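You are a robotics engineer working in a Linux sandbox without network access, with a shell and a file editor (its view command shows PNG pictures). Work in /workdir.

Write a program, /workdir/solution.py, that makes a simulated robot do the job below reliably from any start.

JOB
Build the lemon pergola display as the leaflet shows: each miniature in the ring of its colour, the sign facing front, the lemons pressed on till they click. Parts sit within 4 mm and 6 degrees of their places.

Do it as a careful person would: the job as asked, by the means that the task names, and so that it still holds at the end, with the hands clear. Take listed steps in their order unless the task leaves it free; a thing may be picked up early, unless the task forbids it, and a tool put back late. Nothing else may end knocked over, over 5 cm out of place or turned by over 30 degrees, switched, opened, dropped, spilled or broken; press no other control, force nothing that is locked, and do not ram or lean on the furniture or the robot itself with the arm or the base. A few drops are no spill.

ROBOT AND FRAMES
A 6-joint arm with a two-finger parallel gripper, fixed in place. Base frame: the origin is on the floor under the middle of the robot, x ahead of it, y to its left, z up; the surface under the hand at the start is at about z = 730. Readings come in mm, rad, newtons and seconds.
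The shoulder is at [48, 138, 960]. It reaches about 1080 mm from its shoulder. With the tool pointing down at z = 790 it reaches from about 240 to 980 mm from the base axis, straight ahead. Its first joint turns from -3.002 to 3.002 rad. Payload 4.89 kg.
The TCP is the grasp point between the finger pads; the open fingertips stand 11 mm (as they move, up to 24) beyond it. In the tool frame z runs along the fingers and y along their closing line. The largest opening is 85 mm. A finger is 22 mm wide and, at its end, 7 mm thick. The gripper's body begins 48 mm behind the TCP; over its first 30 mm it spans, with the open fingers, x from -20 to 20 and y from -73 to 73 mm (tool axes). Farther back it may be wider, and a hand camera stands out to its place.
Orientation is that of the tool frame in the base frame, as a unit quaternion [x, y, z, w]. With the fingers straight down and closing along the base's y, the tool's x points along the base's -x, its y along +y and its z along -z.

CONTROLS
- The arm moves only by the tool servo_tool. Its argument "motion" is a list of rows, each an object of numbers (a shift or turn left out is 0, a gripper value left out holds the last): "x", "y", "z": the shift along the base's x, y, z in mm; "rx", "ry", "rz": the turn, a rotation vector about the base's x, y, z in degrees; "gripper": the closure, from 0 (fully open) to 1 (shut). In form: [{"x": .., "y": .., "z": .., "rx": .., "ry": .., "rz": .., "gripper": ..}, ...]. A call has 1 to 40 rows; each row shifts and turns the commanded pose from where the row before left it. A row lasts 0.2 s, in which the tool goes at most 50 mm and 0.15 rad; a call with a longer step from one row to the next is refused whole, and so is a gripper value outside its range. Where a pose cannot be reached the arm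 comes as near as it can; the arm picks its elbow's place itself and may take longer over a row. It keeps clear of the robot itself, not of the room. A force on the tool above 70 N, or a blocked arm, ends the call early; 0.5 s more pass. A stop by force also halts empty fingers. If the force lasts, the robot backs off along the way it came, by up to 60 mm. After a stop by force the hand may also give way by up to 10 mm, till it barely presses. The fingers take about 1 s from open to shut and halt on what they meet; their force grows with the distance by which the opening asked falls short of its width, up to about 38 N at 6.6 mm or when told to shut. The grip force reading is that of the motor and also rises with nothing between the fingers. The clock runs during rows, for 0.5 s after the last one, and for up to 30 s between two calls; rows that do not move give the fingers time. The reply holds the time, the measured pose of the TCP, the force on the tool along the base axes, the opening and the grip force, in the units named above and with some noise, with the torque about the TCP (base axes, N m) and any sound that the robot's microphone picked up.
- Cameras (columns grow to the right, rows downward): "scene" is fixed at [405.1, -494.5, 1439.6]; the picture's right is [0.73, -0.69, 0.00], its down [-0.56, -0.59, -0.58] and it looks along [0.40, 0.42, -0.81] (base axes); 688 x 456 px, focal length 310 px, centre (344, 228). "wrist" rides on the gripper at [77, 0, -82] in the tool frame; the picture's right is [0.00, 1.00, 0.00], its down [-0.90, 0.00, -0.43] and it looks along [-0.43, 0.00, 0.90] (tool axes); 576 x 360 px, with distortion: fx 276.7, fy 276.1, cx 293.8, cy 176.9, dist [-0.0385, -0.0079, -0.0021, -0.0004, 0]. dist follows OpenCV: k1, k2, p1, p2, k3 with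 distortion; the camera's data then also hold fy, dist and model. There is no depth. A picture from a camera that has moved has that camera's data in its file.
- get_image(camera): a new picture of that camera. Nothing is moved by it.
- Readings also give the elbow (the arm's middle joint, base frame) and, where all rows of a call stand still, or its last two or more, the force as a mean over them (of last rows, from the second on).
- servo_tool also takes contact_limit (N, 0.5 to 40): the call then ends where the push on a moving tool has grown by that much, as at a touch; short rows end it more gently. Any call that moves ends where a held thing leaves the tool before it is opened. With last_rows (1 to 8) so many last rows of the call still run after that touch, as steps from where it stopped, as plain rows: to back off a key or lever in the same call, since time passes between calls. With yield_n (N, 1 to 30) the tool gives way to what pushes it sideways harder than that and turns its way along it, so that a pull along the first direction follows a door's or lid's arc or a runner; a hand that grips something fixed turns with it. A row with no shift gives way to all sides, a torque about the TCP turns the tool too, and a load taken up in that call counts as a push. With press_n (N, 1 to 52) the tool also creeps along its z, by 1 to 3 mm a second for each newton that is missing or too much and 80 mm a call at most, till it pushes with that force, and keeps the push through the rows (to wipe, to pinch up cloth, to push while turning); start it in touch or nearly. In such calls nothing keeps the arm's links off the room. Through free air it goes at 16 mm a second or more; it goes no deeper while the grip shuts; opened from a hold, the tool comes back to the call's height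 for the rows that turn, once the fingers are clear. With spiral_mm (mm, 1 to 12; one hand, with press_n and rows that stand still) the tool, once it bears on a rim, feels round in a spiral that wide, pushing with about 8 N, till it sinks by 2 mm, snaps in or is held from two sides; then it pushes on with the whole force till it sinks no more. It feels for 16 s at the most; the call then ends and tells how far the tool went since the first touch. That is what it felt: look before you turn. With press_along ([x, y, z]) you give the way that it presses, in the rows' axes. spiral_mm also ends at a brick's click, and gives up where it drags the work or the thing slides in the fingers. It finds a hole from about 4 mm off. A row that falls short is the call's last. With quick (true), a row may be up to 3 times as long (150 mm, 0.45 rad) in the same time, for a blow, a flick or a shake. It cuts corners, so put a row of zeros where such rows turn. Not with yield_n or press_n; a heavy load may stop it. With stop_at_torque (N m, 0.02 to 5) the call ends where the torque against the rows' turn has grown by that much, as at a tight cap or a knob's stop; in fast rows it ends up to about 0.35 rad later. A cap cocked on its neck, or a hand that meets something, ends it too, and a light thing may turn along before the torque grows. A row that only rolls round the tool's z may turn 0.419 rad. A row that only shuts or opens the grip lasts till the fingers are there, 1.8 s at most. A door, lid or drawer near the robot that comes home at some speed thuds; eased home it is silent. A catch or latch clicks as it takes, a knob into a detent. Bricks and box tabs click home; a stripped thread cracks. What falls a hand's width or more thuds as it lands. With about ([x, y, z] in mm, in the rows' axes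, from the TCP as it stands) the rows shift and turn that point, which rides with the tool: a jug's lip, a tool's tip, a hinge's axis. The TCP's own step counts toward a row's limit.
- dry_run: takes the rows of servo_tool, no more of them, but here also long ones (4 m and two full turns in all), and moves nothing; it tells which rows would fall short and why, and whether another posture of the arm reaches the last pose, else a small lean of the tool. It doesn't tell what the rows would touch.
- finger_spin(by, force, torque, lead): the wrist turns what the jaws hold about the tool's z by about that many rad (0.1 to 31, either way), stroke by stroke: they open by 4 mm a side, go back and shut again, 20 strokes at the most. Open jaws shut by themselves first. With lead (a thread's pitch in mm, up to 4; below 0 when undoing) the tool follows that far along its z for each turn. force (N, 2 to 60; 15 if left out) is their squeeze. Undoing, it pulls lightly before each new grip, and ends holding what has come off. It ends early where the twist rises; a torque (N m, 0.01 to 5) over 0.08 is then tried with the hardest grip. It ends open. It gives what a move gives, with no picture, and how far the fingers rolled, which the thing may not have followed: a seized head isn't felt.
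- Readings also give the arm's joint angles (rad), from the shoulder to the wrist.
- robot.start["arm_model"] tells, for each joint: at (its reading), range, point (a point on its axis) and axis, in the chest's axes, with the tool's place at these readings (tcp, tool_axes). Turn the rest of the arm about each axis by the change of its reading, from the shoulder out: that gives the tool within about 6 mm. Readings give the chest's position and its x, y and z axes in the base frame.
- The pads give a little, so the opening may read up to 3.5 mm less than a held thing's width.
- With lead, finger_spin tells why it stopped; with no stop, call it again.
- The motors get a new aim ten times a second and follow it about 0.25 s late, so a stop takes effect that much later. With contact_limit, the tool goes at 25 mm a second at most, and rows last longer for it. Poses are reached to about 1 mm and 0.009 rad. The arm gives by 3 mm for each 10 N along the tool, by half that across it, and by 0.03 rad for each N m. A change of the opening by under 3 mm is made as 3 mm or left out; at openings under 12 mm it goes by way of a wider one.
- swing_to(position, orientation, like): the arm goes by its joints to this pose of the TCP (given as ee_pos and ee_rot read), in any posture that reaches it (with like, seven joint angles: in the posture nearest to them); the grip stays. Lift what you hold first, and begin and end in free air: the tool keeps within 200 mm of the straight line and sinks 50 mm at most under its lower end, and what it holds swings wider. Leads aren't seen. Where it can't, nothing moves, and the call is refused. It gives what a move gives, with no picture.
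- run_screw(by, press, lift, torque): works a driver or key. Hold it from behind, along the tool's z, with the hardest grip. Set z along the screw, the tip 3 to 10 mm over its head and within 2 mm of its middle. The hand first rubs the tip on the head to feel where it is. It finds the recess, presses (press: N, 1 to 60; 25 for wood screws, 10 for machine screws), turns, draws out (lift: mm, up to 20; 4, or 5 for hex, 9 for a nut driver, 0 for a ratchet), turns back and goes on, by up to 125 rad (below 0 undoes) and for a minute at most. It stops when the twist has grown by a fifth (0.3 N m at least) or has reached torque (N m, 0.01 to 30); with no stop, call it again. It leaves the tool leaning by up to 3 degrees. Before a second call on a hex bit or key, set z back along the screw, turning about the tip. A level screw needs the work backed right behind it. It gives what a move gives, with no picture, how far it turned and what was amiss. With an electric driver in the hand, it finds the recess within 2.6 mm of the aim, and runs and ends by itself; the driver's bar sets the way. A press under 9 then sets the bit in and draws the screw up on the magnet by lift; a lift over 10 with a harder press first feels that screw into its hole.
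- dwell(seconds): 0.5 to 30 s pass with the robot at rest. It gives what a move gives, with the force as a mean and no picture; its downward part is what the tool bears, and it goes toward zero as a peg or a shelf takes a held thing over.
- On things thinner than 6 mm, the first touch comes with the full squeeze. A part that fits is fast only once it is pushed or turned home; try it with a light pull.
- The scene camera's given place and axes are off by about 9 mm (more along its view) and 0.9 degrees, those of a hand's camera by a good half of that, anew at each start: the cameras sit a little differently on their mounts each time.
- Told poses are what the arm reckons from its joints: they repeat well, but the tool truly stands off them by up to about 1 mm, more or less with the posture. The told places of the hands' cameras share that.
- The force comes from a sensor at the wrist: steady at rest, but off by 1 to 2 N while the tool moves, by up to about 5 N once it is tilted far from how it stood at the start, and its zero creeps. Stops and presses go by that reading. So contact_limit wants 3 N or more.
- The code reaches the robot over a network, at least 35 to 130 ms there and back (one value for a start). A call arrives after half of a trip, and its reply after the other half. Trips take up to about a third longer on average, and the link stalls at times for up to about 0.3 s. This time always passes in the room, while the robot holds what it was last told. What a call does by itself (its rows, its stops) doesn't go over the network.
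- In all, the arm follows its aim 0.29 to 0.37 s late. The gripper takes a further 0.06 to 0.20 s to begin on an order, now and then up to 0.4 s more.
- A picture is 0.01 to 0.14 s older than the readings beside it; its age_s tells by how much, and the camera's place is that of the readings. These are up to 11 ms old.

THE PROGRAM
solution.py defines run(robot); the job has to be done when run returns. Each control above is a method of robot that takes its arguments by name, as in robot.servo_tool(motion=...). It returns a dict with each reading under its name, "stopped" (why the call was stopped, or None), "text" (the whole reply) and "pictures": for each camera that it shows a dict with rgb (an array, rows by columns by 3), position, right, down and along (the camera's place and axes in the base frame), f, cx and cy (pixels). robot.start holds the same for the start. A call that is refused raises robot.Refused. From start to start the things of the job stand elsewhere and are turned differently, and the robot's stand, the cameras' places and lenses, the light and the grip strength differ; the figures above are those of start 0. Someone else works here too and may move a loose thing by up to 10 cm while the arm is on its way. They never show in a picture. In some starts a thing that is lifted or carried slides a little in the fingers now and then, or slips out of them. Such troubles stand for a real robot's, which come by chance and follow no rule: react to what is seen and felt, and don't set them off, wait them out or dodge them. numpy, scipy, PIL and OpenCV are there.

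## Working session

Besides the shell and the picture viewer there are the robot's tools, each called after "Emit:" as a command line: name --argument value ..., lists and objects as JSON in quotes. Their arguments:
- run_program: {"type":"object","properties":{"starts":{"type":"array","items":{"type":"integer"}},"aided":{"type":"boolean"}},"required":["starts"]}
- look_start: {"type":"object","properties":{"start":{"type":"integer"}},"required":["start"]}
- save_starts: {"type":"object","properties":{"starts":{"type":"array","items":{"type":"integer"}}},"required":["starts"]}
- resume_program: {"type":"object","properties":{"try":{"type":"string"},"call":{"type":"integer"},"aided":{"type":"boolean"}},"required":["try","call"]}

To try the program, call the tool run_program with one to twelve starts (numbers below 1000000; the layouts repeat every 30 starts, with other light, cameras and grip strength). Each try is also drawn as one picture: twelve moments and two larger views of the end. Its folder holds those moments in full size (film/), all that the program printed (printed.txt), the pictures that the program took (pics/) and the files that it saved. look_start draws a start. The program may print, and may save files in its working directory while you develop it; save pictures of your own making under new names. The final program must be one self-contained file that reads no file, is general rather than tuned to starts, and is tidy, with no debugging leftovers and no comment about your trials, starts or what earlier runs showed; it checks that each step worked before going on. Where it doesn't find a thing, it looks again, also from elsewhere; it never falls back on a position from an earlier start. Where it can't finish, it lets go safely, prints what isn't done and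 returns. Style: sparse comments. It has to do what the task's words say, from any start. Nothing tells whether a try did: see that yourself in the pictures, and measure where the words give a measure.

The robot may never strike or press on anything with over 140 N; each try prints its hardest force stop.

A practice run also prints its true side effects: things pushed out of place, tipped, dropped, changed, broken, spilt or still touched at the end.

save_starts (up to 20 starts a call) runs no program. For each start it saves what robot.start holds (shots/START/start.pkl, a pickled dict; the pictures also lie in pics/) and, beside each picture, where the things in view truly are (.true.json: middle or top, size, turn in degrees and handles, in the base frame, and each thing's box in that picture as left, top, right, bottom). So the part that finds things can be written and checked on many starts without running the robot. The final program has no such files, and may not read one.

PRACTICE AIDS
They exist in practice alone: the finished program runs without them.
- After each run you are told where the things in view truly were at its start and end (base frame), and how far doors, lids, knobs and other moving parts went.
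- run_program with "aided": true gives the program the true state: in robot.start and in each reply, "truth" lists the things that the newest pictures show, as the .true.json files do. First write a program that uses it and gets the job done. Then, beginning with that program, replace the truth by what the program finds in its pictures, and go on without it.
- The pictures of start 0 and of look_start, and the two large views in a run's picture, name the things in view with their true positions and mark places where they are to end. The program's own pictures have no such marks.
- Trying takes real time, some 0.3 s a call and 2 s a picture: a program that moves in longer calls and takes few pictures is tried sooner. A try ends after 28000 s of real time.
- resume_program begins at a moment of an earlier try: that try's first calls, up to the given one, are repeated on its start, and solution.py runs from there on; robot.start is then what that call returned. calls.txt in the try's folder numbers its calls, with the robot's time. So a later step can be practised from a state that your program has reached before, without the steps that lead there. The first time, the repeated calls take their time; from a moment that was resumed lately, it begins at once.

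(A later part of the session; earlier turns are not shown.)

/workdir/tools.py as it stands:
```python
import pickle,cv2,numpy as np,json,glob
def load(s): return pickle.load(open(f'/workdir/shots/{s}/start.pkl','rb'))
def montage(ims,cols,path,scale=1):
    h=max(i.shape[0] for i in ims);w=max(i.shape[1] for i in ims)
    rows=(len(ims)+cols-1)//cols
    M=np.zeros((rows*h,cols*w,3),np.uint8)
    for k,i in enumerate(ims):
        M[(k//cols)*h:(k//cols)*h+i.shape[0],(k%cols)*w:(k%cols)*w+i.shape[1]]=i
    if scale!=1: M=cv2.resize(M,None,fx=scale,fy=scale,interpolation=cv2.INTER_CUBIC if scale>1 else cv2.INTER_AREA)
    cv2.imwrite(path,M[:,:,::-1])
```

```bash
cd /workdir; ls -R runs/003_start0 | head -80; cat runs/003_start0/calls.txt | head; python3 -c "
from tools import *
S=pickle.load(open('runs/003_start0/shots.pkl','rb'))
print(S[0].keys()); print({k:v for k,v in S[0]['pictures']['wrist'].items() if k!='rgb'})
names=set()
for s in S:
    for t in s.get('truth',[]): names.add(t['name'])
print(names)
I=[s['pictures']['wrist']['rgb'][::-1,::-1] for s in S]
montage(I[2:6],2,'tmp/a.png',1.7)
montage(I[6:12],2,'tmp/b.png',1.5)
montage(I[12:],2,'tmp/c.png',1.5)
"
```

```text
runs/003_start0:
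calls.txt
film
film.png
pics
printed.txt
shots.pkl
solution.py

runs/003_start0/film:
00_0s.png
01_5s.png
02_5s.png
03_11s.png
04_16s.png
05_16s.png
06_22s.png
07_22s.png
08_30s.png
09_36s.png
10_36s.png
11_37s.png

runs/003_start0/pics:
000_scene.json
000_scene.png
000_wrist.json
000_wrist.png
002_wrist.json
002_wrist.png
004_wrist.json
004_wrist.png
006_wrist.json
006_wrist.png
009_wrist.json
009_wrist.png
011_wrist.json
011_wrist.png
013_wrist.json
013_wrist.png
016_wrist.json
016_wrist.png
018_wrist.json
018_wrist.png
020_wrist.json
020_wrist.png
023_wrist.json
023_wrist.png
025_wrist.json
025_wrist.png
027_wrist.json
027_wrist.png
030_wrist.json
030_wrist.png
034_wrist.json
034_wrist.png
036_wrist.json
036_wrist.png
038_wrist.json
038_wrist.png
042_wrist.json
042_wrist.png
1 1.6 s servo_tool
2 1.8 s get_image
3 3.5 s servo_tool
4 3.6 s get_image
5 5.0 s servo_tool
6 5.1 s get_image
7 6.3 s servo_tool
8 6.4 s get_image
9 7.8 s servo_tool
10 7.9 s get_image
dict_keys(['stopped', 'text', 'taken', 'truth', 'pictures'])
{'position': array([ 455.1,   -1.2, 1147.7]), 'right': array([-0.0014,  1.    ,  0.0022]), 'down': array([9.028e-01, 4.000e-04, 4.301e-01]), 'along': array([ 0.4301,  0.0026, -0.9028]), 'f': 276.7, 'cx': 293.8, 'cy': 176.9, 'fy': 276.1, 'dist': array([-0.0385, -0.0079, -0.0021, -0.0004,  0.    ]), 'model': 'radial', 'age_s': 0.045}
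{'melon display miniature', 'notched beam', 'pistachio display miniature', 'chestnut post', 'aniseed display miniature', 'berry display miniature', 'tiled pergola plinth', 'pergola rafter', 'lemon display miniature'}
```

View /workdir/tmp/a.png

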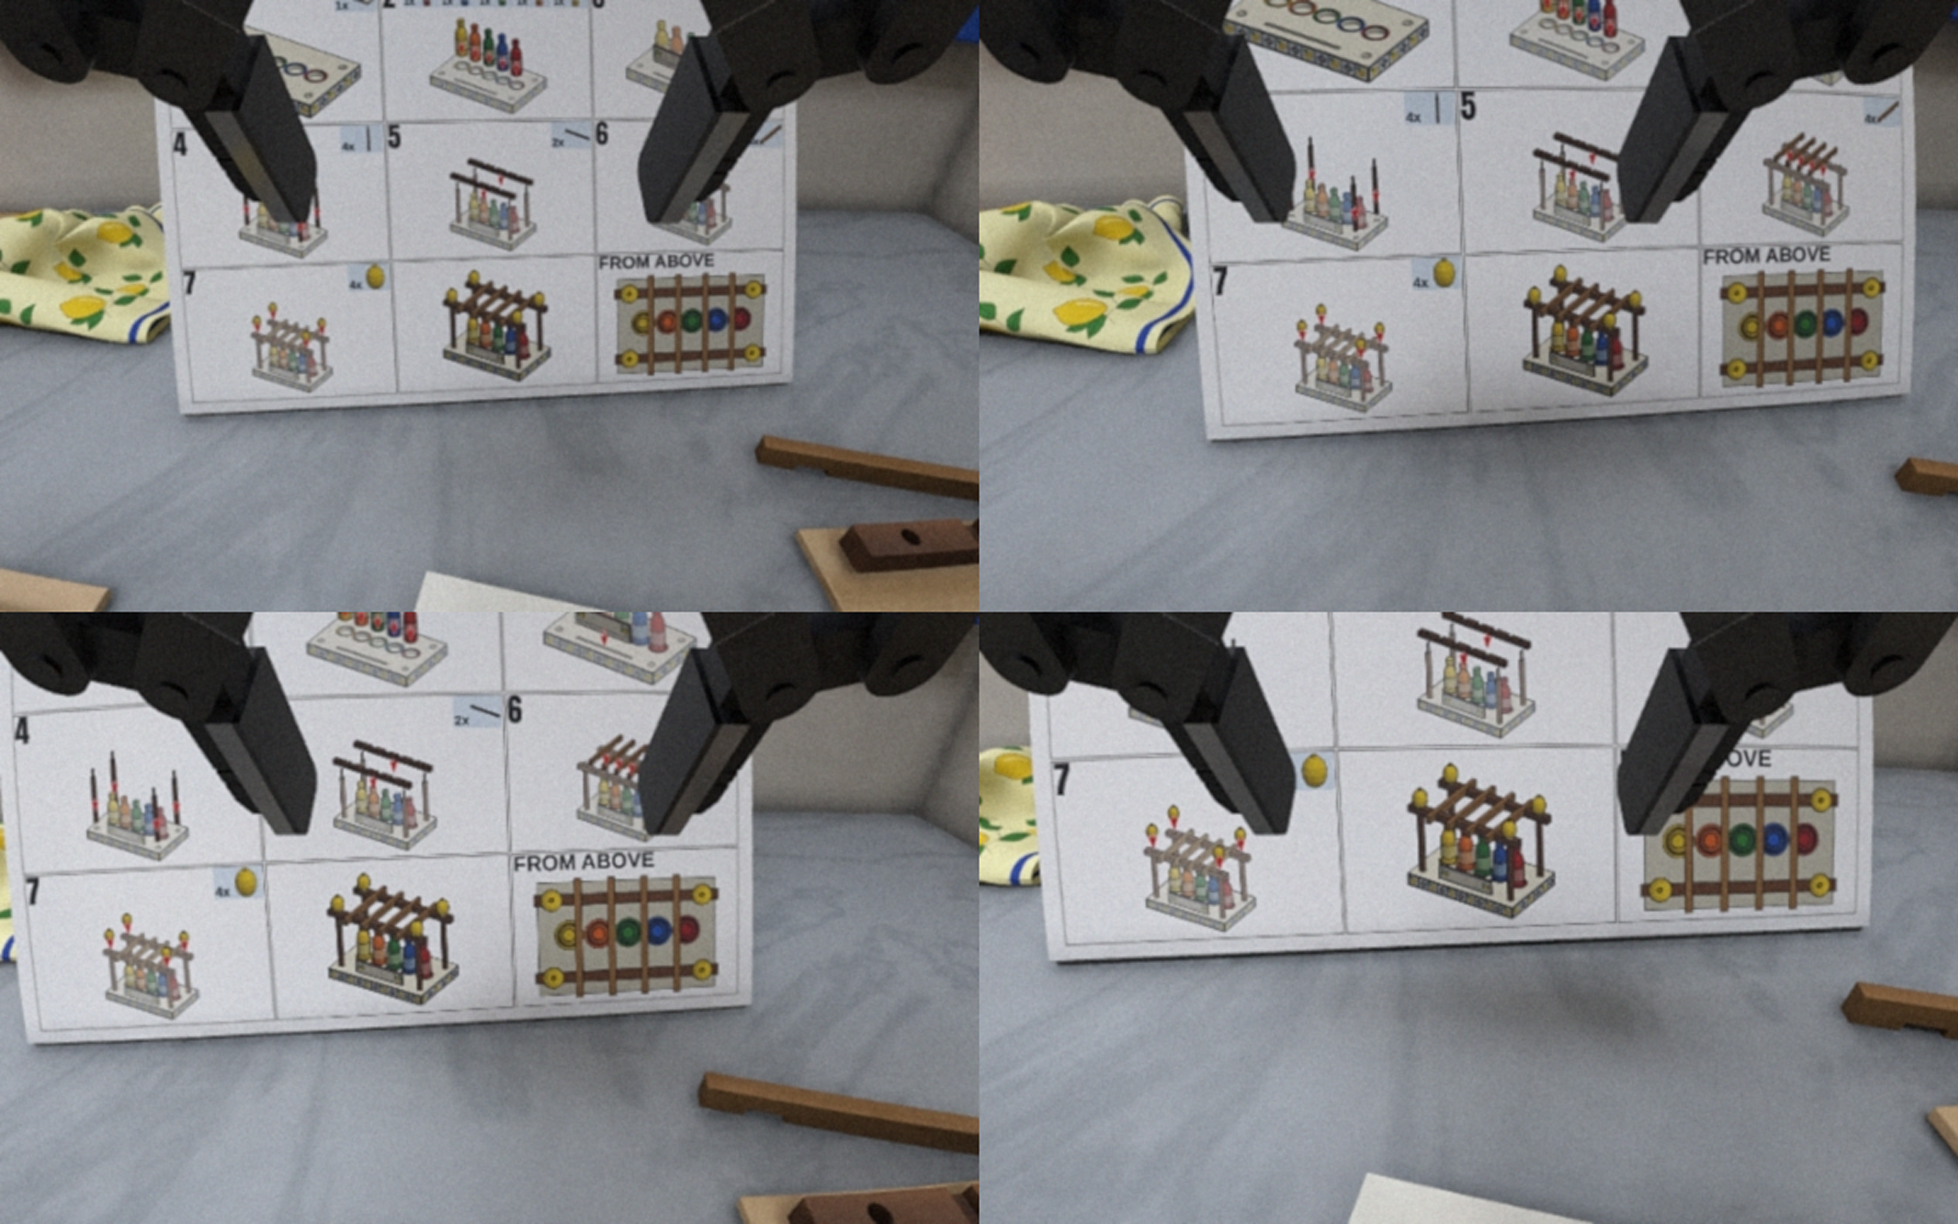

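View /workdir/runs/003_start0/film.png

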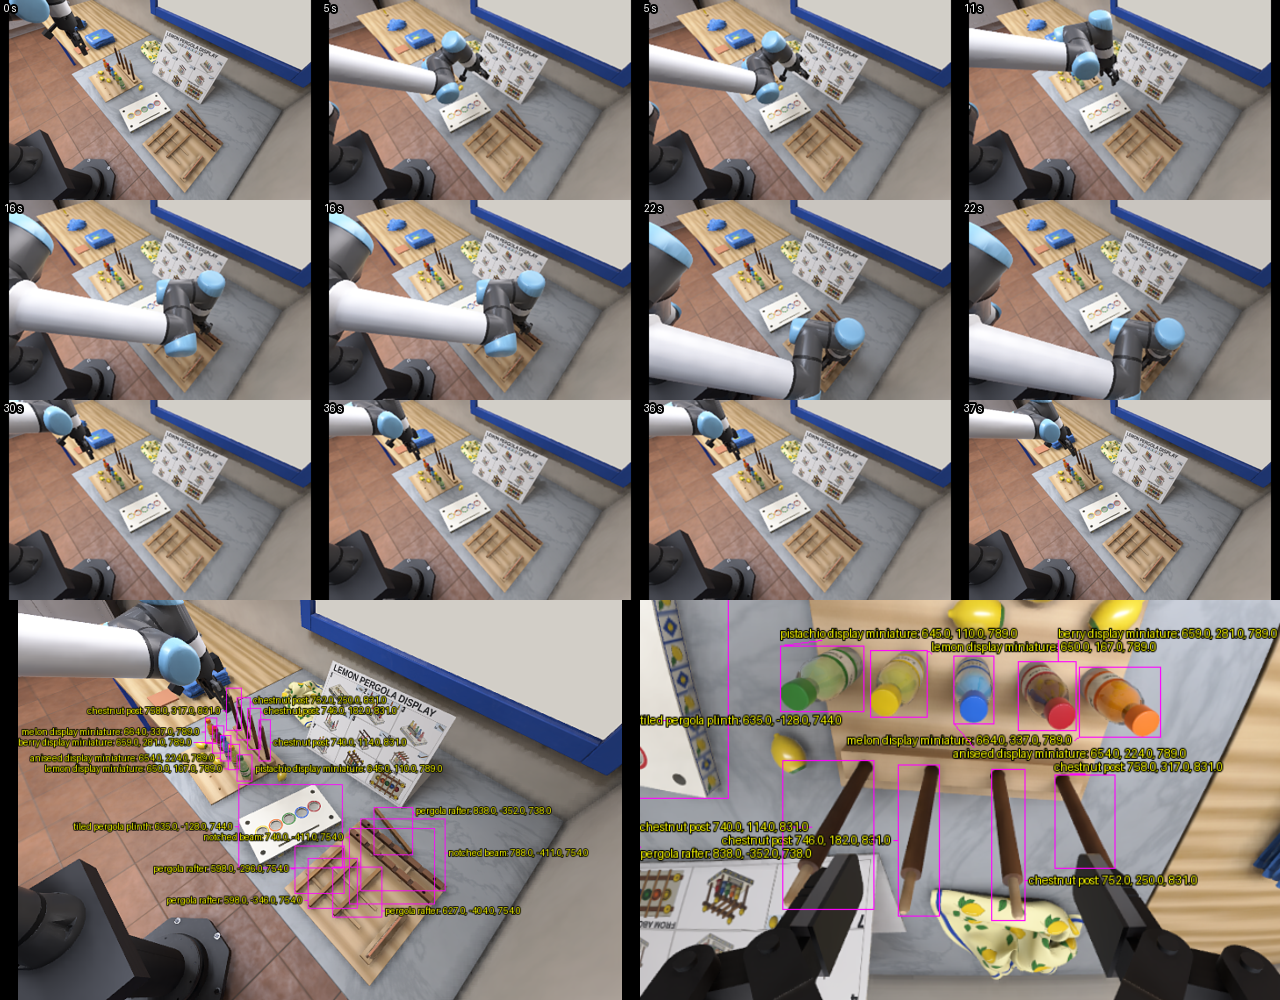

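View /workdir/tmp/b.png

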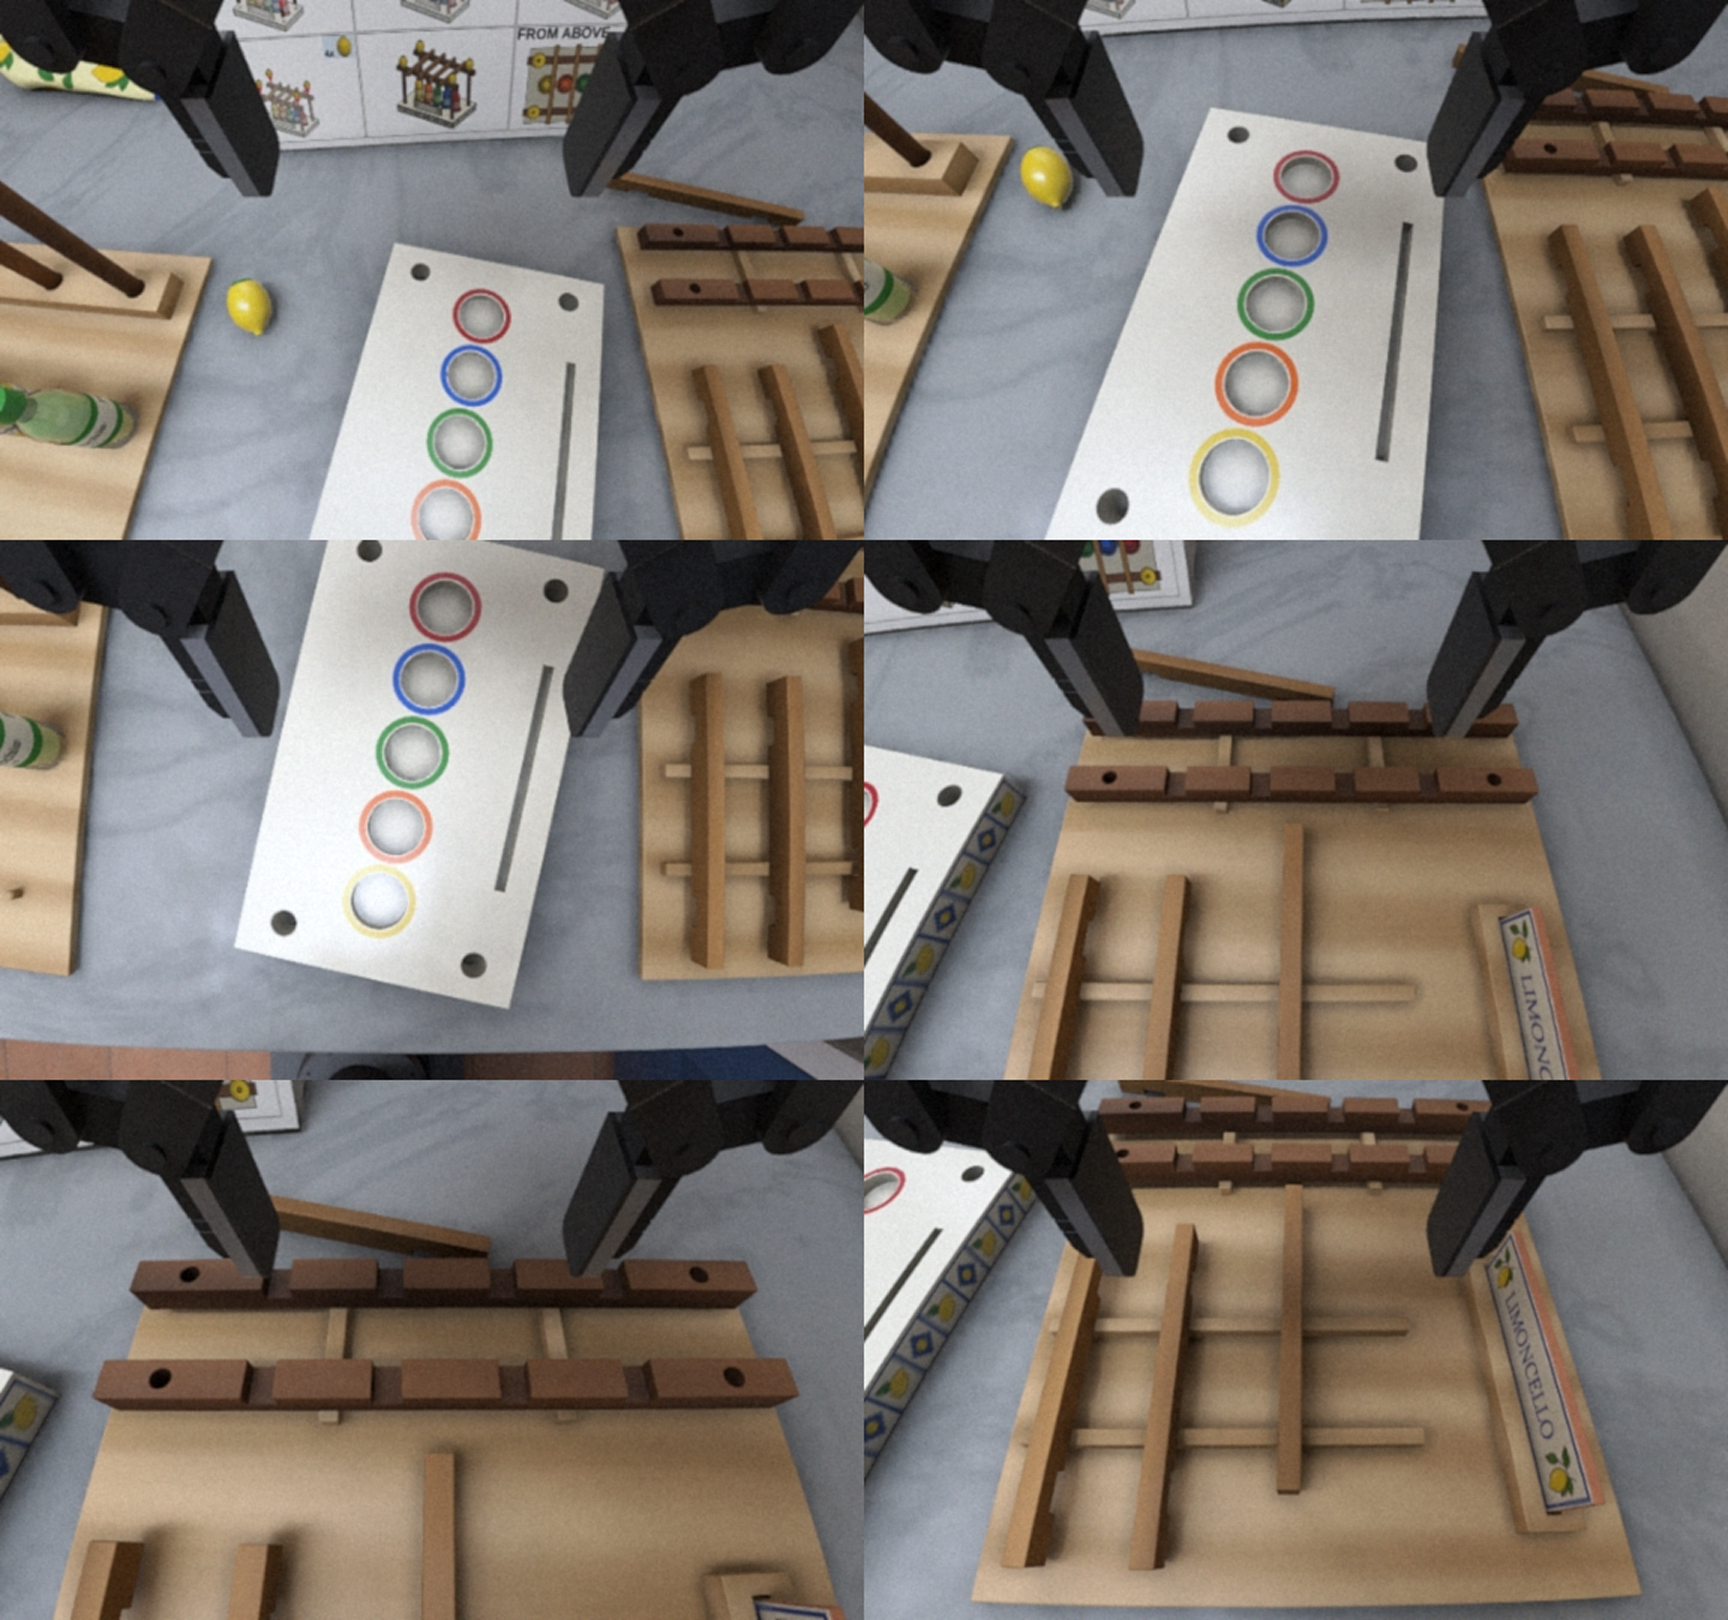

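View /workdir/tmp/c.png

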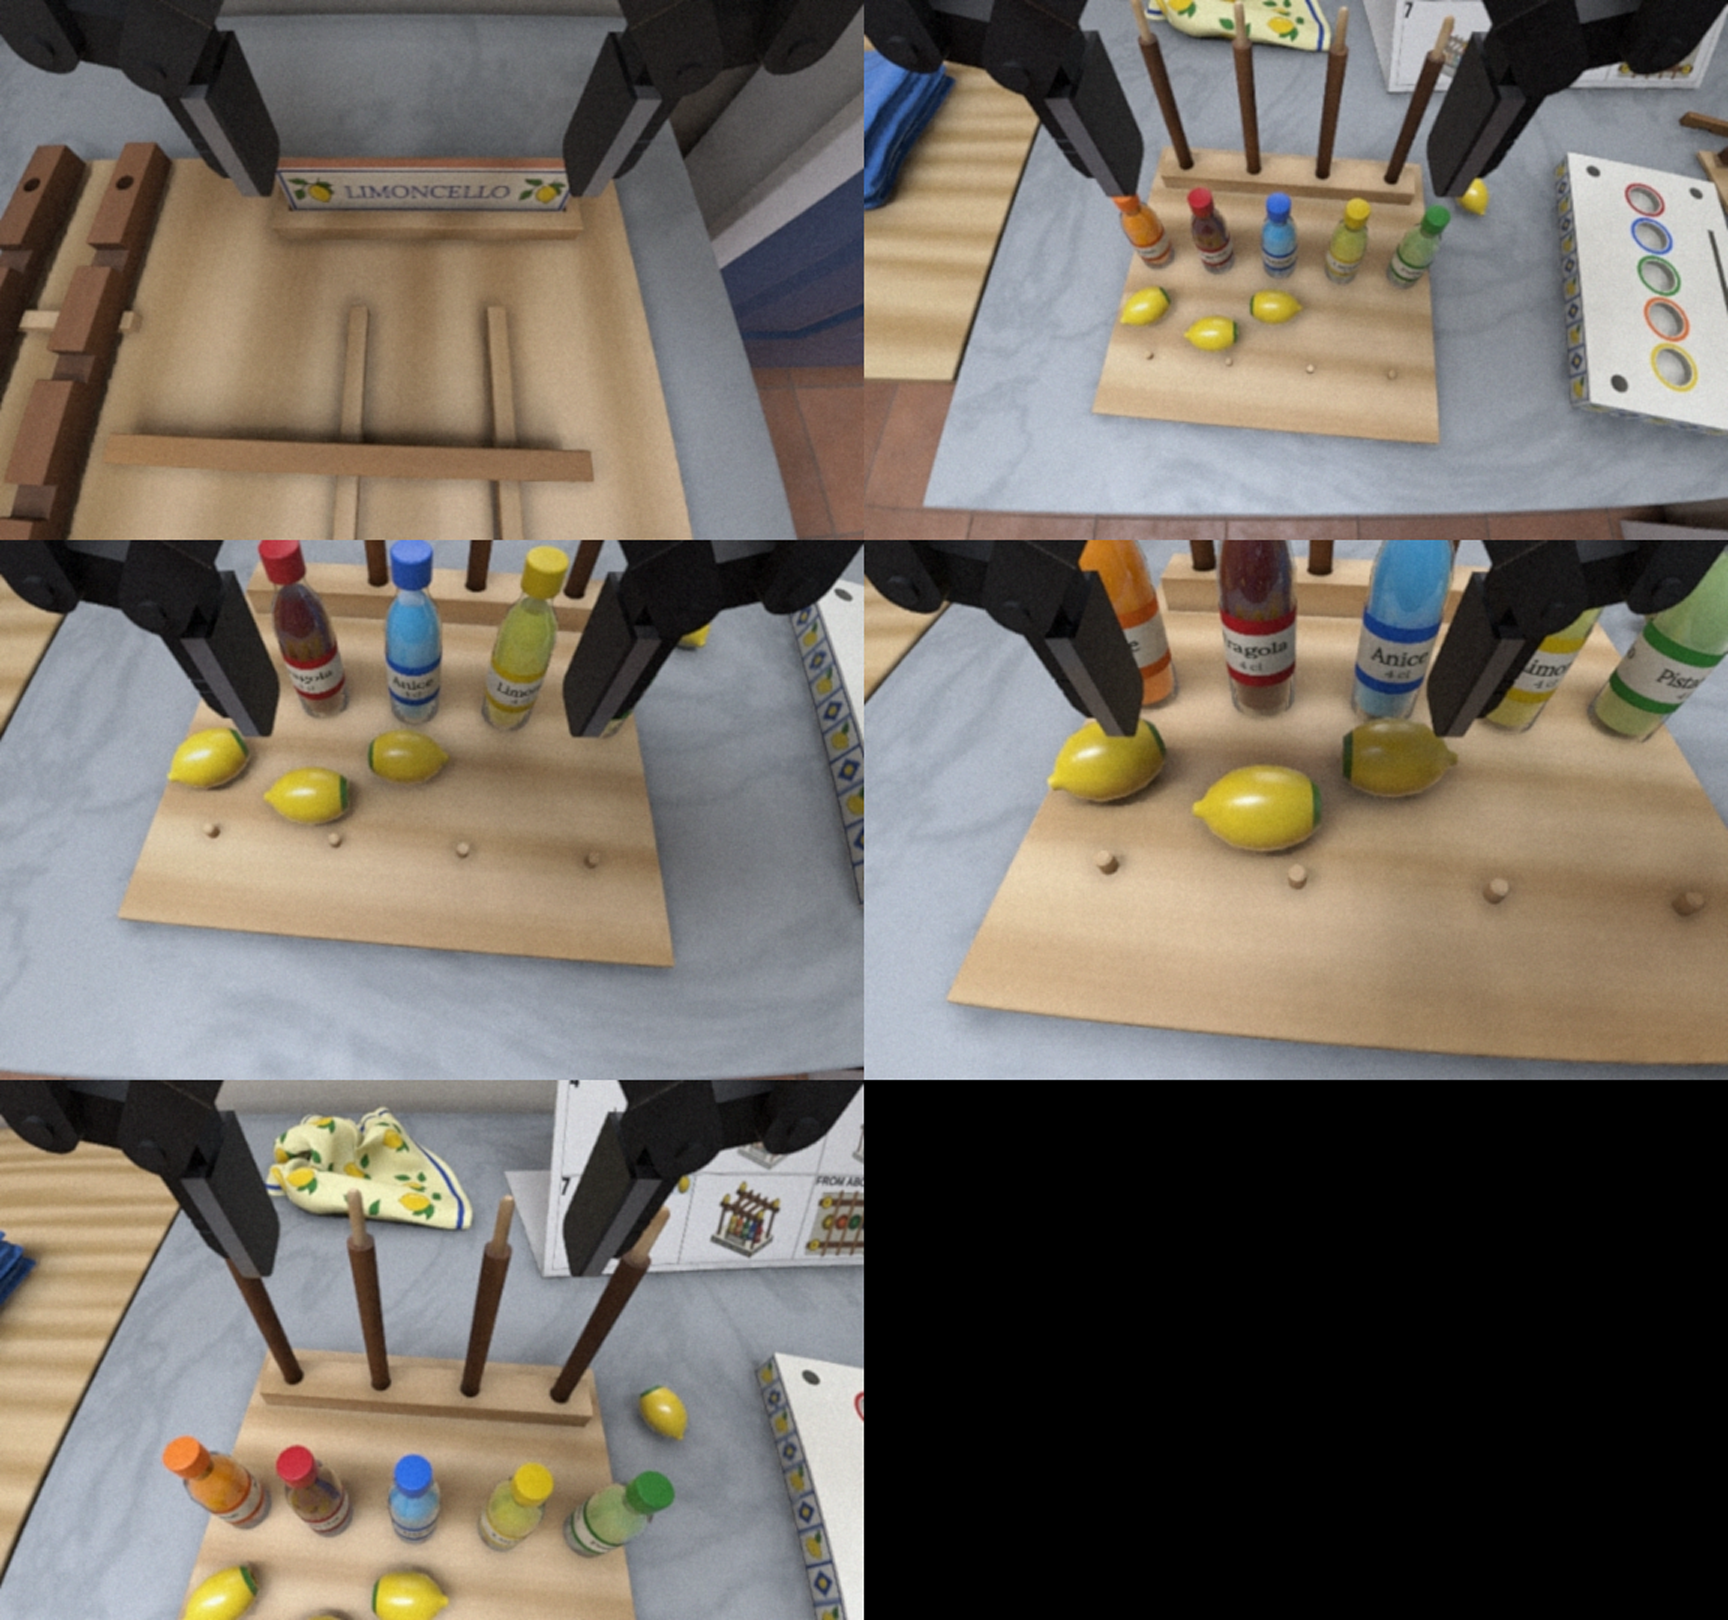

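```bash
cd /workdir; cat > solution.py <<'E'
import numpy as np, pickle, time
from scipy.spatial.transform import Rotation as Rot

def down(yaw=0,pitch=0,roll=0):
    return Rot.from_euler('z',yaw,degrees=True)*Rot.from_euler('y',-pitch,degrees=True)*Rot.from_euler('x',roll,degrees=True)*Rot.from_quat([0,1,0,0])

def run(robot):
    st={'r':robot.start,'p':np.array(robot.start['ee_pos']),'R':Rot.from_quat(robot.start['ee_rot'])}
    shots=[]
    def go(p,R,grip=None,n=None,say=False,**k):
        r=st['r']; p0=np.array(r['ee_pos']); R0=Rot.from_quat(r['ee_rot'])
        d=np.array(p,float)-p0; rv=(R*R0.inv()).as_rotvec()
        n=n or int(max(1,np.ceil(np.linalg.norm(d)/45),np.ceil(np.linalg.norm(rv)/0.14)))
        row=dict(zip(('x','y','z','rx','ry','rz'),map(float,np.r_[d/n,np.degrees(rv)/n])))
        if grip is not None: row['gripper']=grip
        st['r']=r=robot.servo_tool(motion=[row]*n,**k)
        if say: print('go',np.round(np.array(r['ee_pos'])-p,1),np.round((Rot.from_quat(r['ee_rot'])*R.inv()).as_rotvec()*1000),r['t'],r['stopped'],r['gripper_width'],r['grip_force'])
    def raw(rows,**k):
        st['r']=r=robot.servo_tool(motion=rows,**k); print('raw',rows[0],len(rows),r['ee_pos'],r['ee_rot'],r['t'],r['gripper_width'],r['grip_force'],r['force'])
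    def snap(c='wrist'):
        r=robot.get_image(camera=c); r['state']=st['r']; shots.append(r)
    go([635,-128,1000],down())
    for i in range(4): go([635,-128,900],down(),say=True)
    for i in range(3): raw([{'x':0}])
    print(robot.dwell(seconds=1)['text'])
    for i in range(5): raw([{'x':0.3}])
    for i in range(4): raw([{'z':-2}]*5)
    for i in range(3): raw([{'z':-2}]*3,contact_limit=5)
    for i in range(3): raw([{'rx':0.2}])
    print(robot.dry_run(motion=[{'x':600}]))
    for y,p,z in [(0,-20,900),(0,0,860),(60,-10,880),(120,-20,880),(-60,-10,880),(-120,-20,880),(-103,-25,840),(-13,-25,840),(0,20,900)]:
        R=down(y,p); a=R.apply([-0.43,0,0.9]); c=np.array([635,-128,758])-a*(z+80-758)/-a[2]
        go(c-R.apply([77,0,-82]),R,say=True); snap()
    go([635,-128,830],down(-103,-25)); 
    for g in (0,0.25,0.5,0.75,0.9,1):
        raw([{'gripper':g}]); snap()
    go([500,-330,1150],down(0,0));snap('scene')
    go([560,-330,1200],down(45,0));snap('scene')
    go([560,-330,1200],down(45,-60));snap('scene')
    go([560,-330,1200],down(135,0));snap('scene')
    pickle.dump(shots,open('shots.pkl','wb'))
E
```

```text
(no output)
```

Emit:
run_program --starts '[0]'

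```text
start 0: the program ran to its end; ended at 74 s after 64 calls; force stops 0; side effects: none; picture: runs/004_start0/film.png
truly, at the start (base frame, mm): tiled pergola plinth middle [635.0, -128.0, 744.0], turned -13.0 degrees; chestnut post middle [758.0, 317.0, 831.0], turned -95.0 degrees; chestnut post middle [752.0, 250.0, 831.0], turned -95.0 degrees; chestnut post middle [746.0, 182.0, 831.0], turned -95.0 degrees; chestnut post middle [740.0, 114.0, 831.0], turned -95.0 degrees; notched beam middle [788.0, -411.0, 754.0], turned -90.0 degrees; notched beam middle [740.0, -411.0, 754.0], turned -90.0 degrees; pergola rafter middle [598.0, -296.0, 754.0], turned -90.0 degrees; pergola rafter middle [598.0, -346.0, 754.0], turned -90.0 degrees; pergola rafter middle [627.0, -404.0, 754.0], turned -91.0 degrees; pergola rafter middle [838.0, -352.0, 738.0], turned 166.0 degrees; lemon display miniature middle [650.0, 167.0, 789.0], turned -82.0 degrees; melon display miniature middle [664.0, 337.0, 789.0], turned -115.0 degrees; pistachio display miniature middle [645.0, 110.0, 789.0], turned -71.0 degrees; aniseed display miniature middle [654.0, 224.0, 789.0], turned -93.0 degrees; berry display miniature middle [659.0, 281.0, 789.0], turned -104.0 degrees
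truly, at the end (base frame, mm): tiled pergola plinth middle [635.0, -128.0, 744.0], turned -13.0 degrees; chestnut post middle [758.0, 317.0, 831.0], turned -95.0 degrees; chestnut post middle [752.0, 250.0, 831.0], turned -95.0 degrees; chestnut post middle [746.0, 182.0, 831.0], turned -95.0 degrees; chestnut post middle [740.0, 114.0, 831.0], turned -95.0 degrees; notched beam middle [788.0, -411.0, 754.0], turned -90.0 degrees; notched beam middle [740.0, -411.0, 754.0], turned -90.0 degrees; pergola rafter middle [598.0, -296.0, 754.0], turned -90.0 degrees; pergola rafter middle [598.0, -346.0, 754.0], turned -90.0 degrees; pergola rafter middle [627.0, -404.0, 754.0], turned -91.0 degrees; pergola rafter middle [838.0, -352.0, 738.0], turned 166.0 degrees; lemon display miniature middle [650.0, 167.0, 789.0], turned -82.0 degrees; melon display miniature middle [664.0, 337.0, 789.0], turned -115.0 degrees; pistachio display miniature middle [645.0, 110.0, 789.0], turned -71.0 degrees; aniseed display miniature middle [654.0, 224.0, 789.0], turned -93.0 degrees; berry display miniature middle [659.0, 281.0, 789.0], turned -104.0 degrees
0, 0.0] 17.2 85.2 0.0 [-0.1, 0.2, 0.1]
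raw {'z': -2} 5 [636.6, -128.5, 889.6] [-0.001, 1.0, 0.0, -0.001] 19.0 85.2 0.1 [0.4, 0.5, 0.6]
raw {'z': -2} 5 [636.6, -128.6, 880.2] [-0.001, 1.0, 0.0, 0.0] 20.7 85.2 0.1 [-0.1, 0.2, 0.6]
raw {'z': -2} 5 [636.7, -128.8, 869.7] [-0.001, 1.0, 0.0, -0.001] 22.4 85.2 0.1 [-0.3, -0.1, 0.3]
raw {'z': -2} 5 [636.8, -128.8, 860.1] [-0.001, 1.0, 0.0, 0.0] 24.2 85.2 0.0 [-0.1, 0.4, 0.0]
raw {'z': -2} 3 [636.4, -128.8, 854.1] [-0.001, 1.0, 0.0, -0.001] 25.5 85.2 0.1 [0.0, 0.2, 0.4]
raw {'z': -2} 3 [636.9, -128.8, 847.7] [-0.001, 1.0, 0.0, -0.001] 26.9 85.2 0.1 [0.2, -0.1, 0.5]
raw {'z': -2} 3 [636.9, -128.8, 841.8] [-0.001, 1.0, 0.0, -0.001] 28.2 85.2 0.1 [0.4, 0.1, 0.4]
raw {'rx': 0.2} 1 [636.9, -128.7, 841.8] [-0.001, 1.0, 0.0, 0.0] 29.1 85.2 0.1 [0.1, 0.2, 0.3]
raw {'rx': 0.2} 1 [636.9, -128.8, 841.8] [-0.001, 1.0, 0.004, 0.003] 30.1 85.2 0.0 [0.5, 0.1, 0.3]
raw {'rx': 0.2} 1 [636.7, -128.8, 841.8] [-0.001, 1.0, 0.006, -0.001] 31.0 85.2 0.0 [0.3, 0.2, 0.3]
{'stopped': None, 'text': 'would fall short: row 1 (row 1: joint 3 at its end (1 is at the shoulder); short by 268.0 mm and 0.0 rad; no clear posture reaches the last pose from here)', 'would fall short': 'row 1 (row 1: joint 3 at its end (1 is at the shoulder); short by 268.0 mm and 0.0 rad; no clear posture reaches the last pose from here)', 'pictures': {}}
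go [ 0.   0.3 -0.4] [-4. -1.  1.] 32.6 None 85.2 0.1
go [-0.1  0.2  0.1] [ 2. -4. -2.] 34.1 None 85.2 0.0
go [-0.1 -0.1  0.8] [3. 5. 2.] 36.6 None 85.2 0.1
go [ 0.3 -0.1 -0.9] [-2. -7.  2.] 39.1 None 85.2 0.0
go [-13.1  22.1  -8.7] [  117.  -201. -2578.] 41.0 None 85.2 0.1
go [ 3.1 39.6  0.6] [  -52.    -6. -1543.] 42.0 None 85.2 0.1
go [-1.1 51.6 44.1] [  -94.    78. -1840.] 43.1 None 85.2 0.0
go [ 0.4 -0.  -0.1] [-5.  0.  2.] 48.2 None 85.2 0.0
go [0.3 0.6 0.3] [-4. -7.  1.] 50.3 None 85.2 0.0
raw {'gripper': 0} 1 [634.9, -128.5, 829.9] [0.765, 0.606, 0.172, -0.136] 54.9 85.2 0.0 [0.7, 0.6, 0.6]
raw {'gripper': 0.25} 1 [634.9, -128.5, 830.0] [0.765, 0.606, 0.172, -0.136] 56.4 64.4 0.0 [1.0, 0.6, 0.6]
raw {'gripper': 0.5} 1 [634.9, -128.5, 830.0] [0.765, 0.606, 0.172, -0.136] 57.8 42.3 0.3 [0.7, 0.6, 0.5]
raw {'gripper': 0.75} 1 [634.9, -128.5, 830.0] [0.765, 0.606, 0.172, -0.136] 59.3 21.2 0.1 [0.4, 0.6, 0.3]
raw {'gripper': 0.9} 1 [634.9, -128.5, 830.0] [0.765, 0.606, 0.172, -0.136] 60.8 8.3 0.0 [0.7, 0.7, 0.9]
raw {'gripper': 1} 1 [634.9, -128.5, 830.0] [0.765, 0.606, 0.172, -0.136] 62.1 0.0 30.7 [0.9, 0.6, 0.8]
```

```bash
cd /workdir; head -32 runs/004_start0/printed.txt; python3 -c "
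from tools import *
S=pickle.load(open('runs/004_start0/shots.pkl','rb'))
print(S[0]['taken'],S[0]['state'].keys(), S[0]['state']['ee_pos'],S[0]['state']['ee_rot'])
I=[list(s['pictures'].values())[0]['rgb'] for s in S]
montage(I[:15],3,'tmp/a.png',1)
montage(I[15:],2,'tmp/b.png',1)
"
```

```text
go [ 0.2 -0.9  0.5] [0. 0. 2.] 5.3 None 85.2 0.0
go [-0.5 -0.1 -0.7] [0. 2. 2.] 6.2 None 85.2 0.0
go [0.4 0.8 0.6] [ 0.  0. -8.] 7.2 None 85.2 0.0
go [ 0.4 -0.7 -0.3] [0. 0. 2.] 8.1 None 85.2 0.1
raw {'x': 0} 1 [635.4, -128.6, 899.7] [-0.001, 1.0, 0.0, 0.0] 9.1 85.2 0.0 [0.1, 0.3, 0.5]
raw {'x': 0} 1 [635.4, -128.6, 899.7] [-0.001, 1.0, 0.0, 0.0] 10.0 85.2 0.1 [0.0, 0.6, 0.2]
raw {'x': 0} 1 [635.4, -128.6, 899.7] [-0.001, 1.0, 0.0, 0.0] 10.9 85.2 0.0 [0.3, 0.5, 0.3]
t: 12.6
ee_pos: [635.4, -128.6, 899.7]
ee_rot: [-0.001, 1.0, 0.0, 0.0]
force: [-0.1, 0.6, 0.3]
mean force: [0.15, 0.32, 0.25]
wrist_torque: [-0.08, -0.01, 0.01]
gripper_width: 85.2
grip_force: 0.0
joint angles: [-0.449, 0.354, 0.0, 1.801, 2.155, 1.571, -0.45]
elbow: [195.9, -58.0, 1357.9]
chest position: [-0.0, -0.0, 960.1]
chest axes: [[1.0, 0.0, 0.0], [0.0, 1.0, 0.0], [0.0, 0.0, 1.0]]
raw {'x': 0.3} 1 [635.4, -128.6, 899.7] [-0.001, 1.0, 0.0, 0.0] 13.5 85.2 0.0 [0.0, 0.3, 0.5]
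raw {'x': 0.3} 1 [635.4, -128.6, 899.7] [-0.001, 1.0, 0.0, 0.0] 14.4 85.2 0.1 [0.3, 0.1, 0.6]
raw {'x': 0.3} 1 [635.4, -128.6, 899.7] [-0.001, 1.0, 0.0, 0.0] 15.4 85.2 0.2 [0.0, 0.5, 0.2]
raw {'x': 0.3} 1 [636.9, -128.7, 899.4] [-0.001, 1.0, 0.0, 0.0] 16.3 85.2 0.2 [0.1, 0.3, 0.1]
raw {'x': 0.3} 1 [636.8, -128.7, 899.4] [-0.001, 1.0, 0.0, 0.0] 17.2 85.2 0.0 [-0.1, 0.2, 0.1]
raw {'z': -2} 5 [636.6, -128.5, 889.6] [-0.001, 1.0, 0.0, -0.001] 19.0 85.2 0.1 [0.4, 0.5, 0.6]
raw {'z': -2} 5 [636.6, -128.6, 880.2] [-0.001, 1.0, 0.0, 0.0] 20.7 85.2 0.1 [-0.1, 0.2, 0.6]
raw {'z': -2} 5 [636.7, -128.8, 869.7] [-0.001, 1.0, 0.0, -0.001] 22.4 85.2 0.1 [-0.3, -0.1, 0.3]
raw {'z': -2} 5 [636.8, -128.8, 860.1] [-0.001, 1.0, 0.0, 0.0] 24.2 85.2 0.0 [-0.1, 0.4, 0.0]
raw {'z': -2} 3 [636.4, -128.8, 854.1] [-0.001, 1.0, 0.0, -0.001] 25.5 85.2 0.1 [0.0, 0.2, 0.4]
raw {'z': -2} 3 [636.9, -128.8, 847.7] [-0.001, 1.0, 0.0, -0.001] 26.9 85.2 0.1 [0.2, -0.1, 0.5]
raw {'z': -2} 3 [636.9, -128.8, 841.8] [-0.001, 1.0, 0.0, -0.001] 28.2 85.2 0.1 [0.4, 0.1, 0.4]
raw {'rx': 0.2} 1 [636.9, -128.7, 841.8] [-0.001, 1.0, 0.0, 0.0] 29.1 85.2 0.1 [0.1, 0.2, 0.3]
 dict_keys(['stopped', 'text', 't', 'ee_pos', 'ee_rot', 'force', 'wrist_torque', 'gripper_width', 'grip_force', 'joint angles', 'elbow', "joints allow a turn about the tool's z of", 'chest position', 'chest axes', 'pictures']) [657.8, -127.7, 876.2] [0.0, 0.985, -0.002, -0.173]
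```

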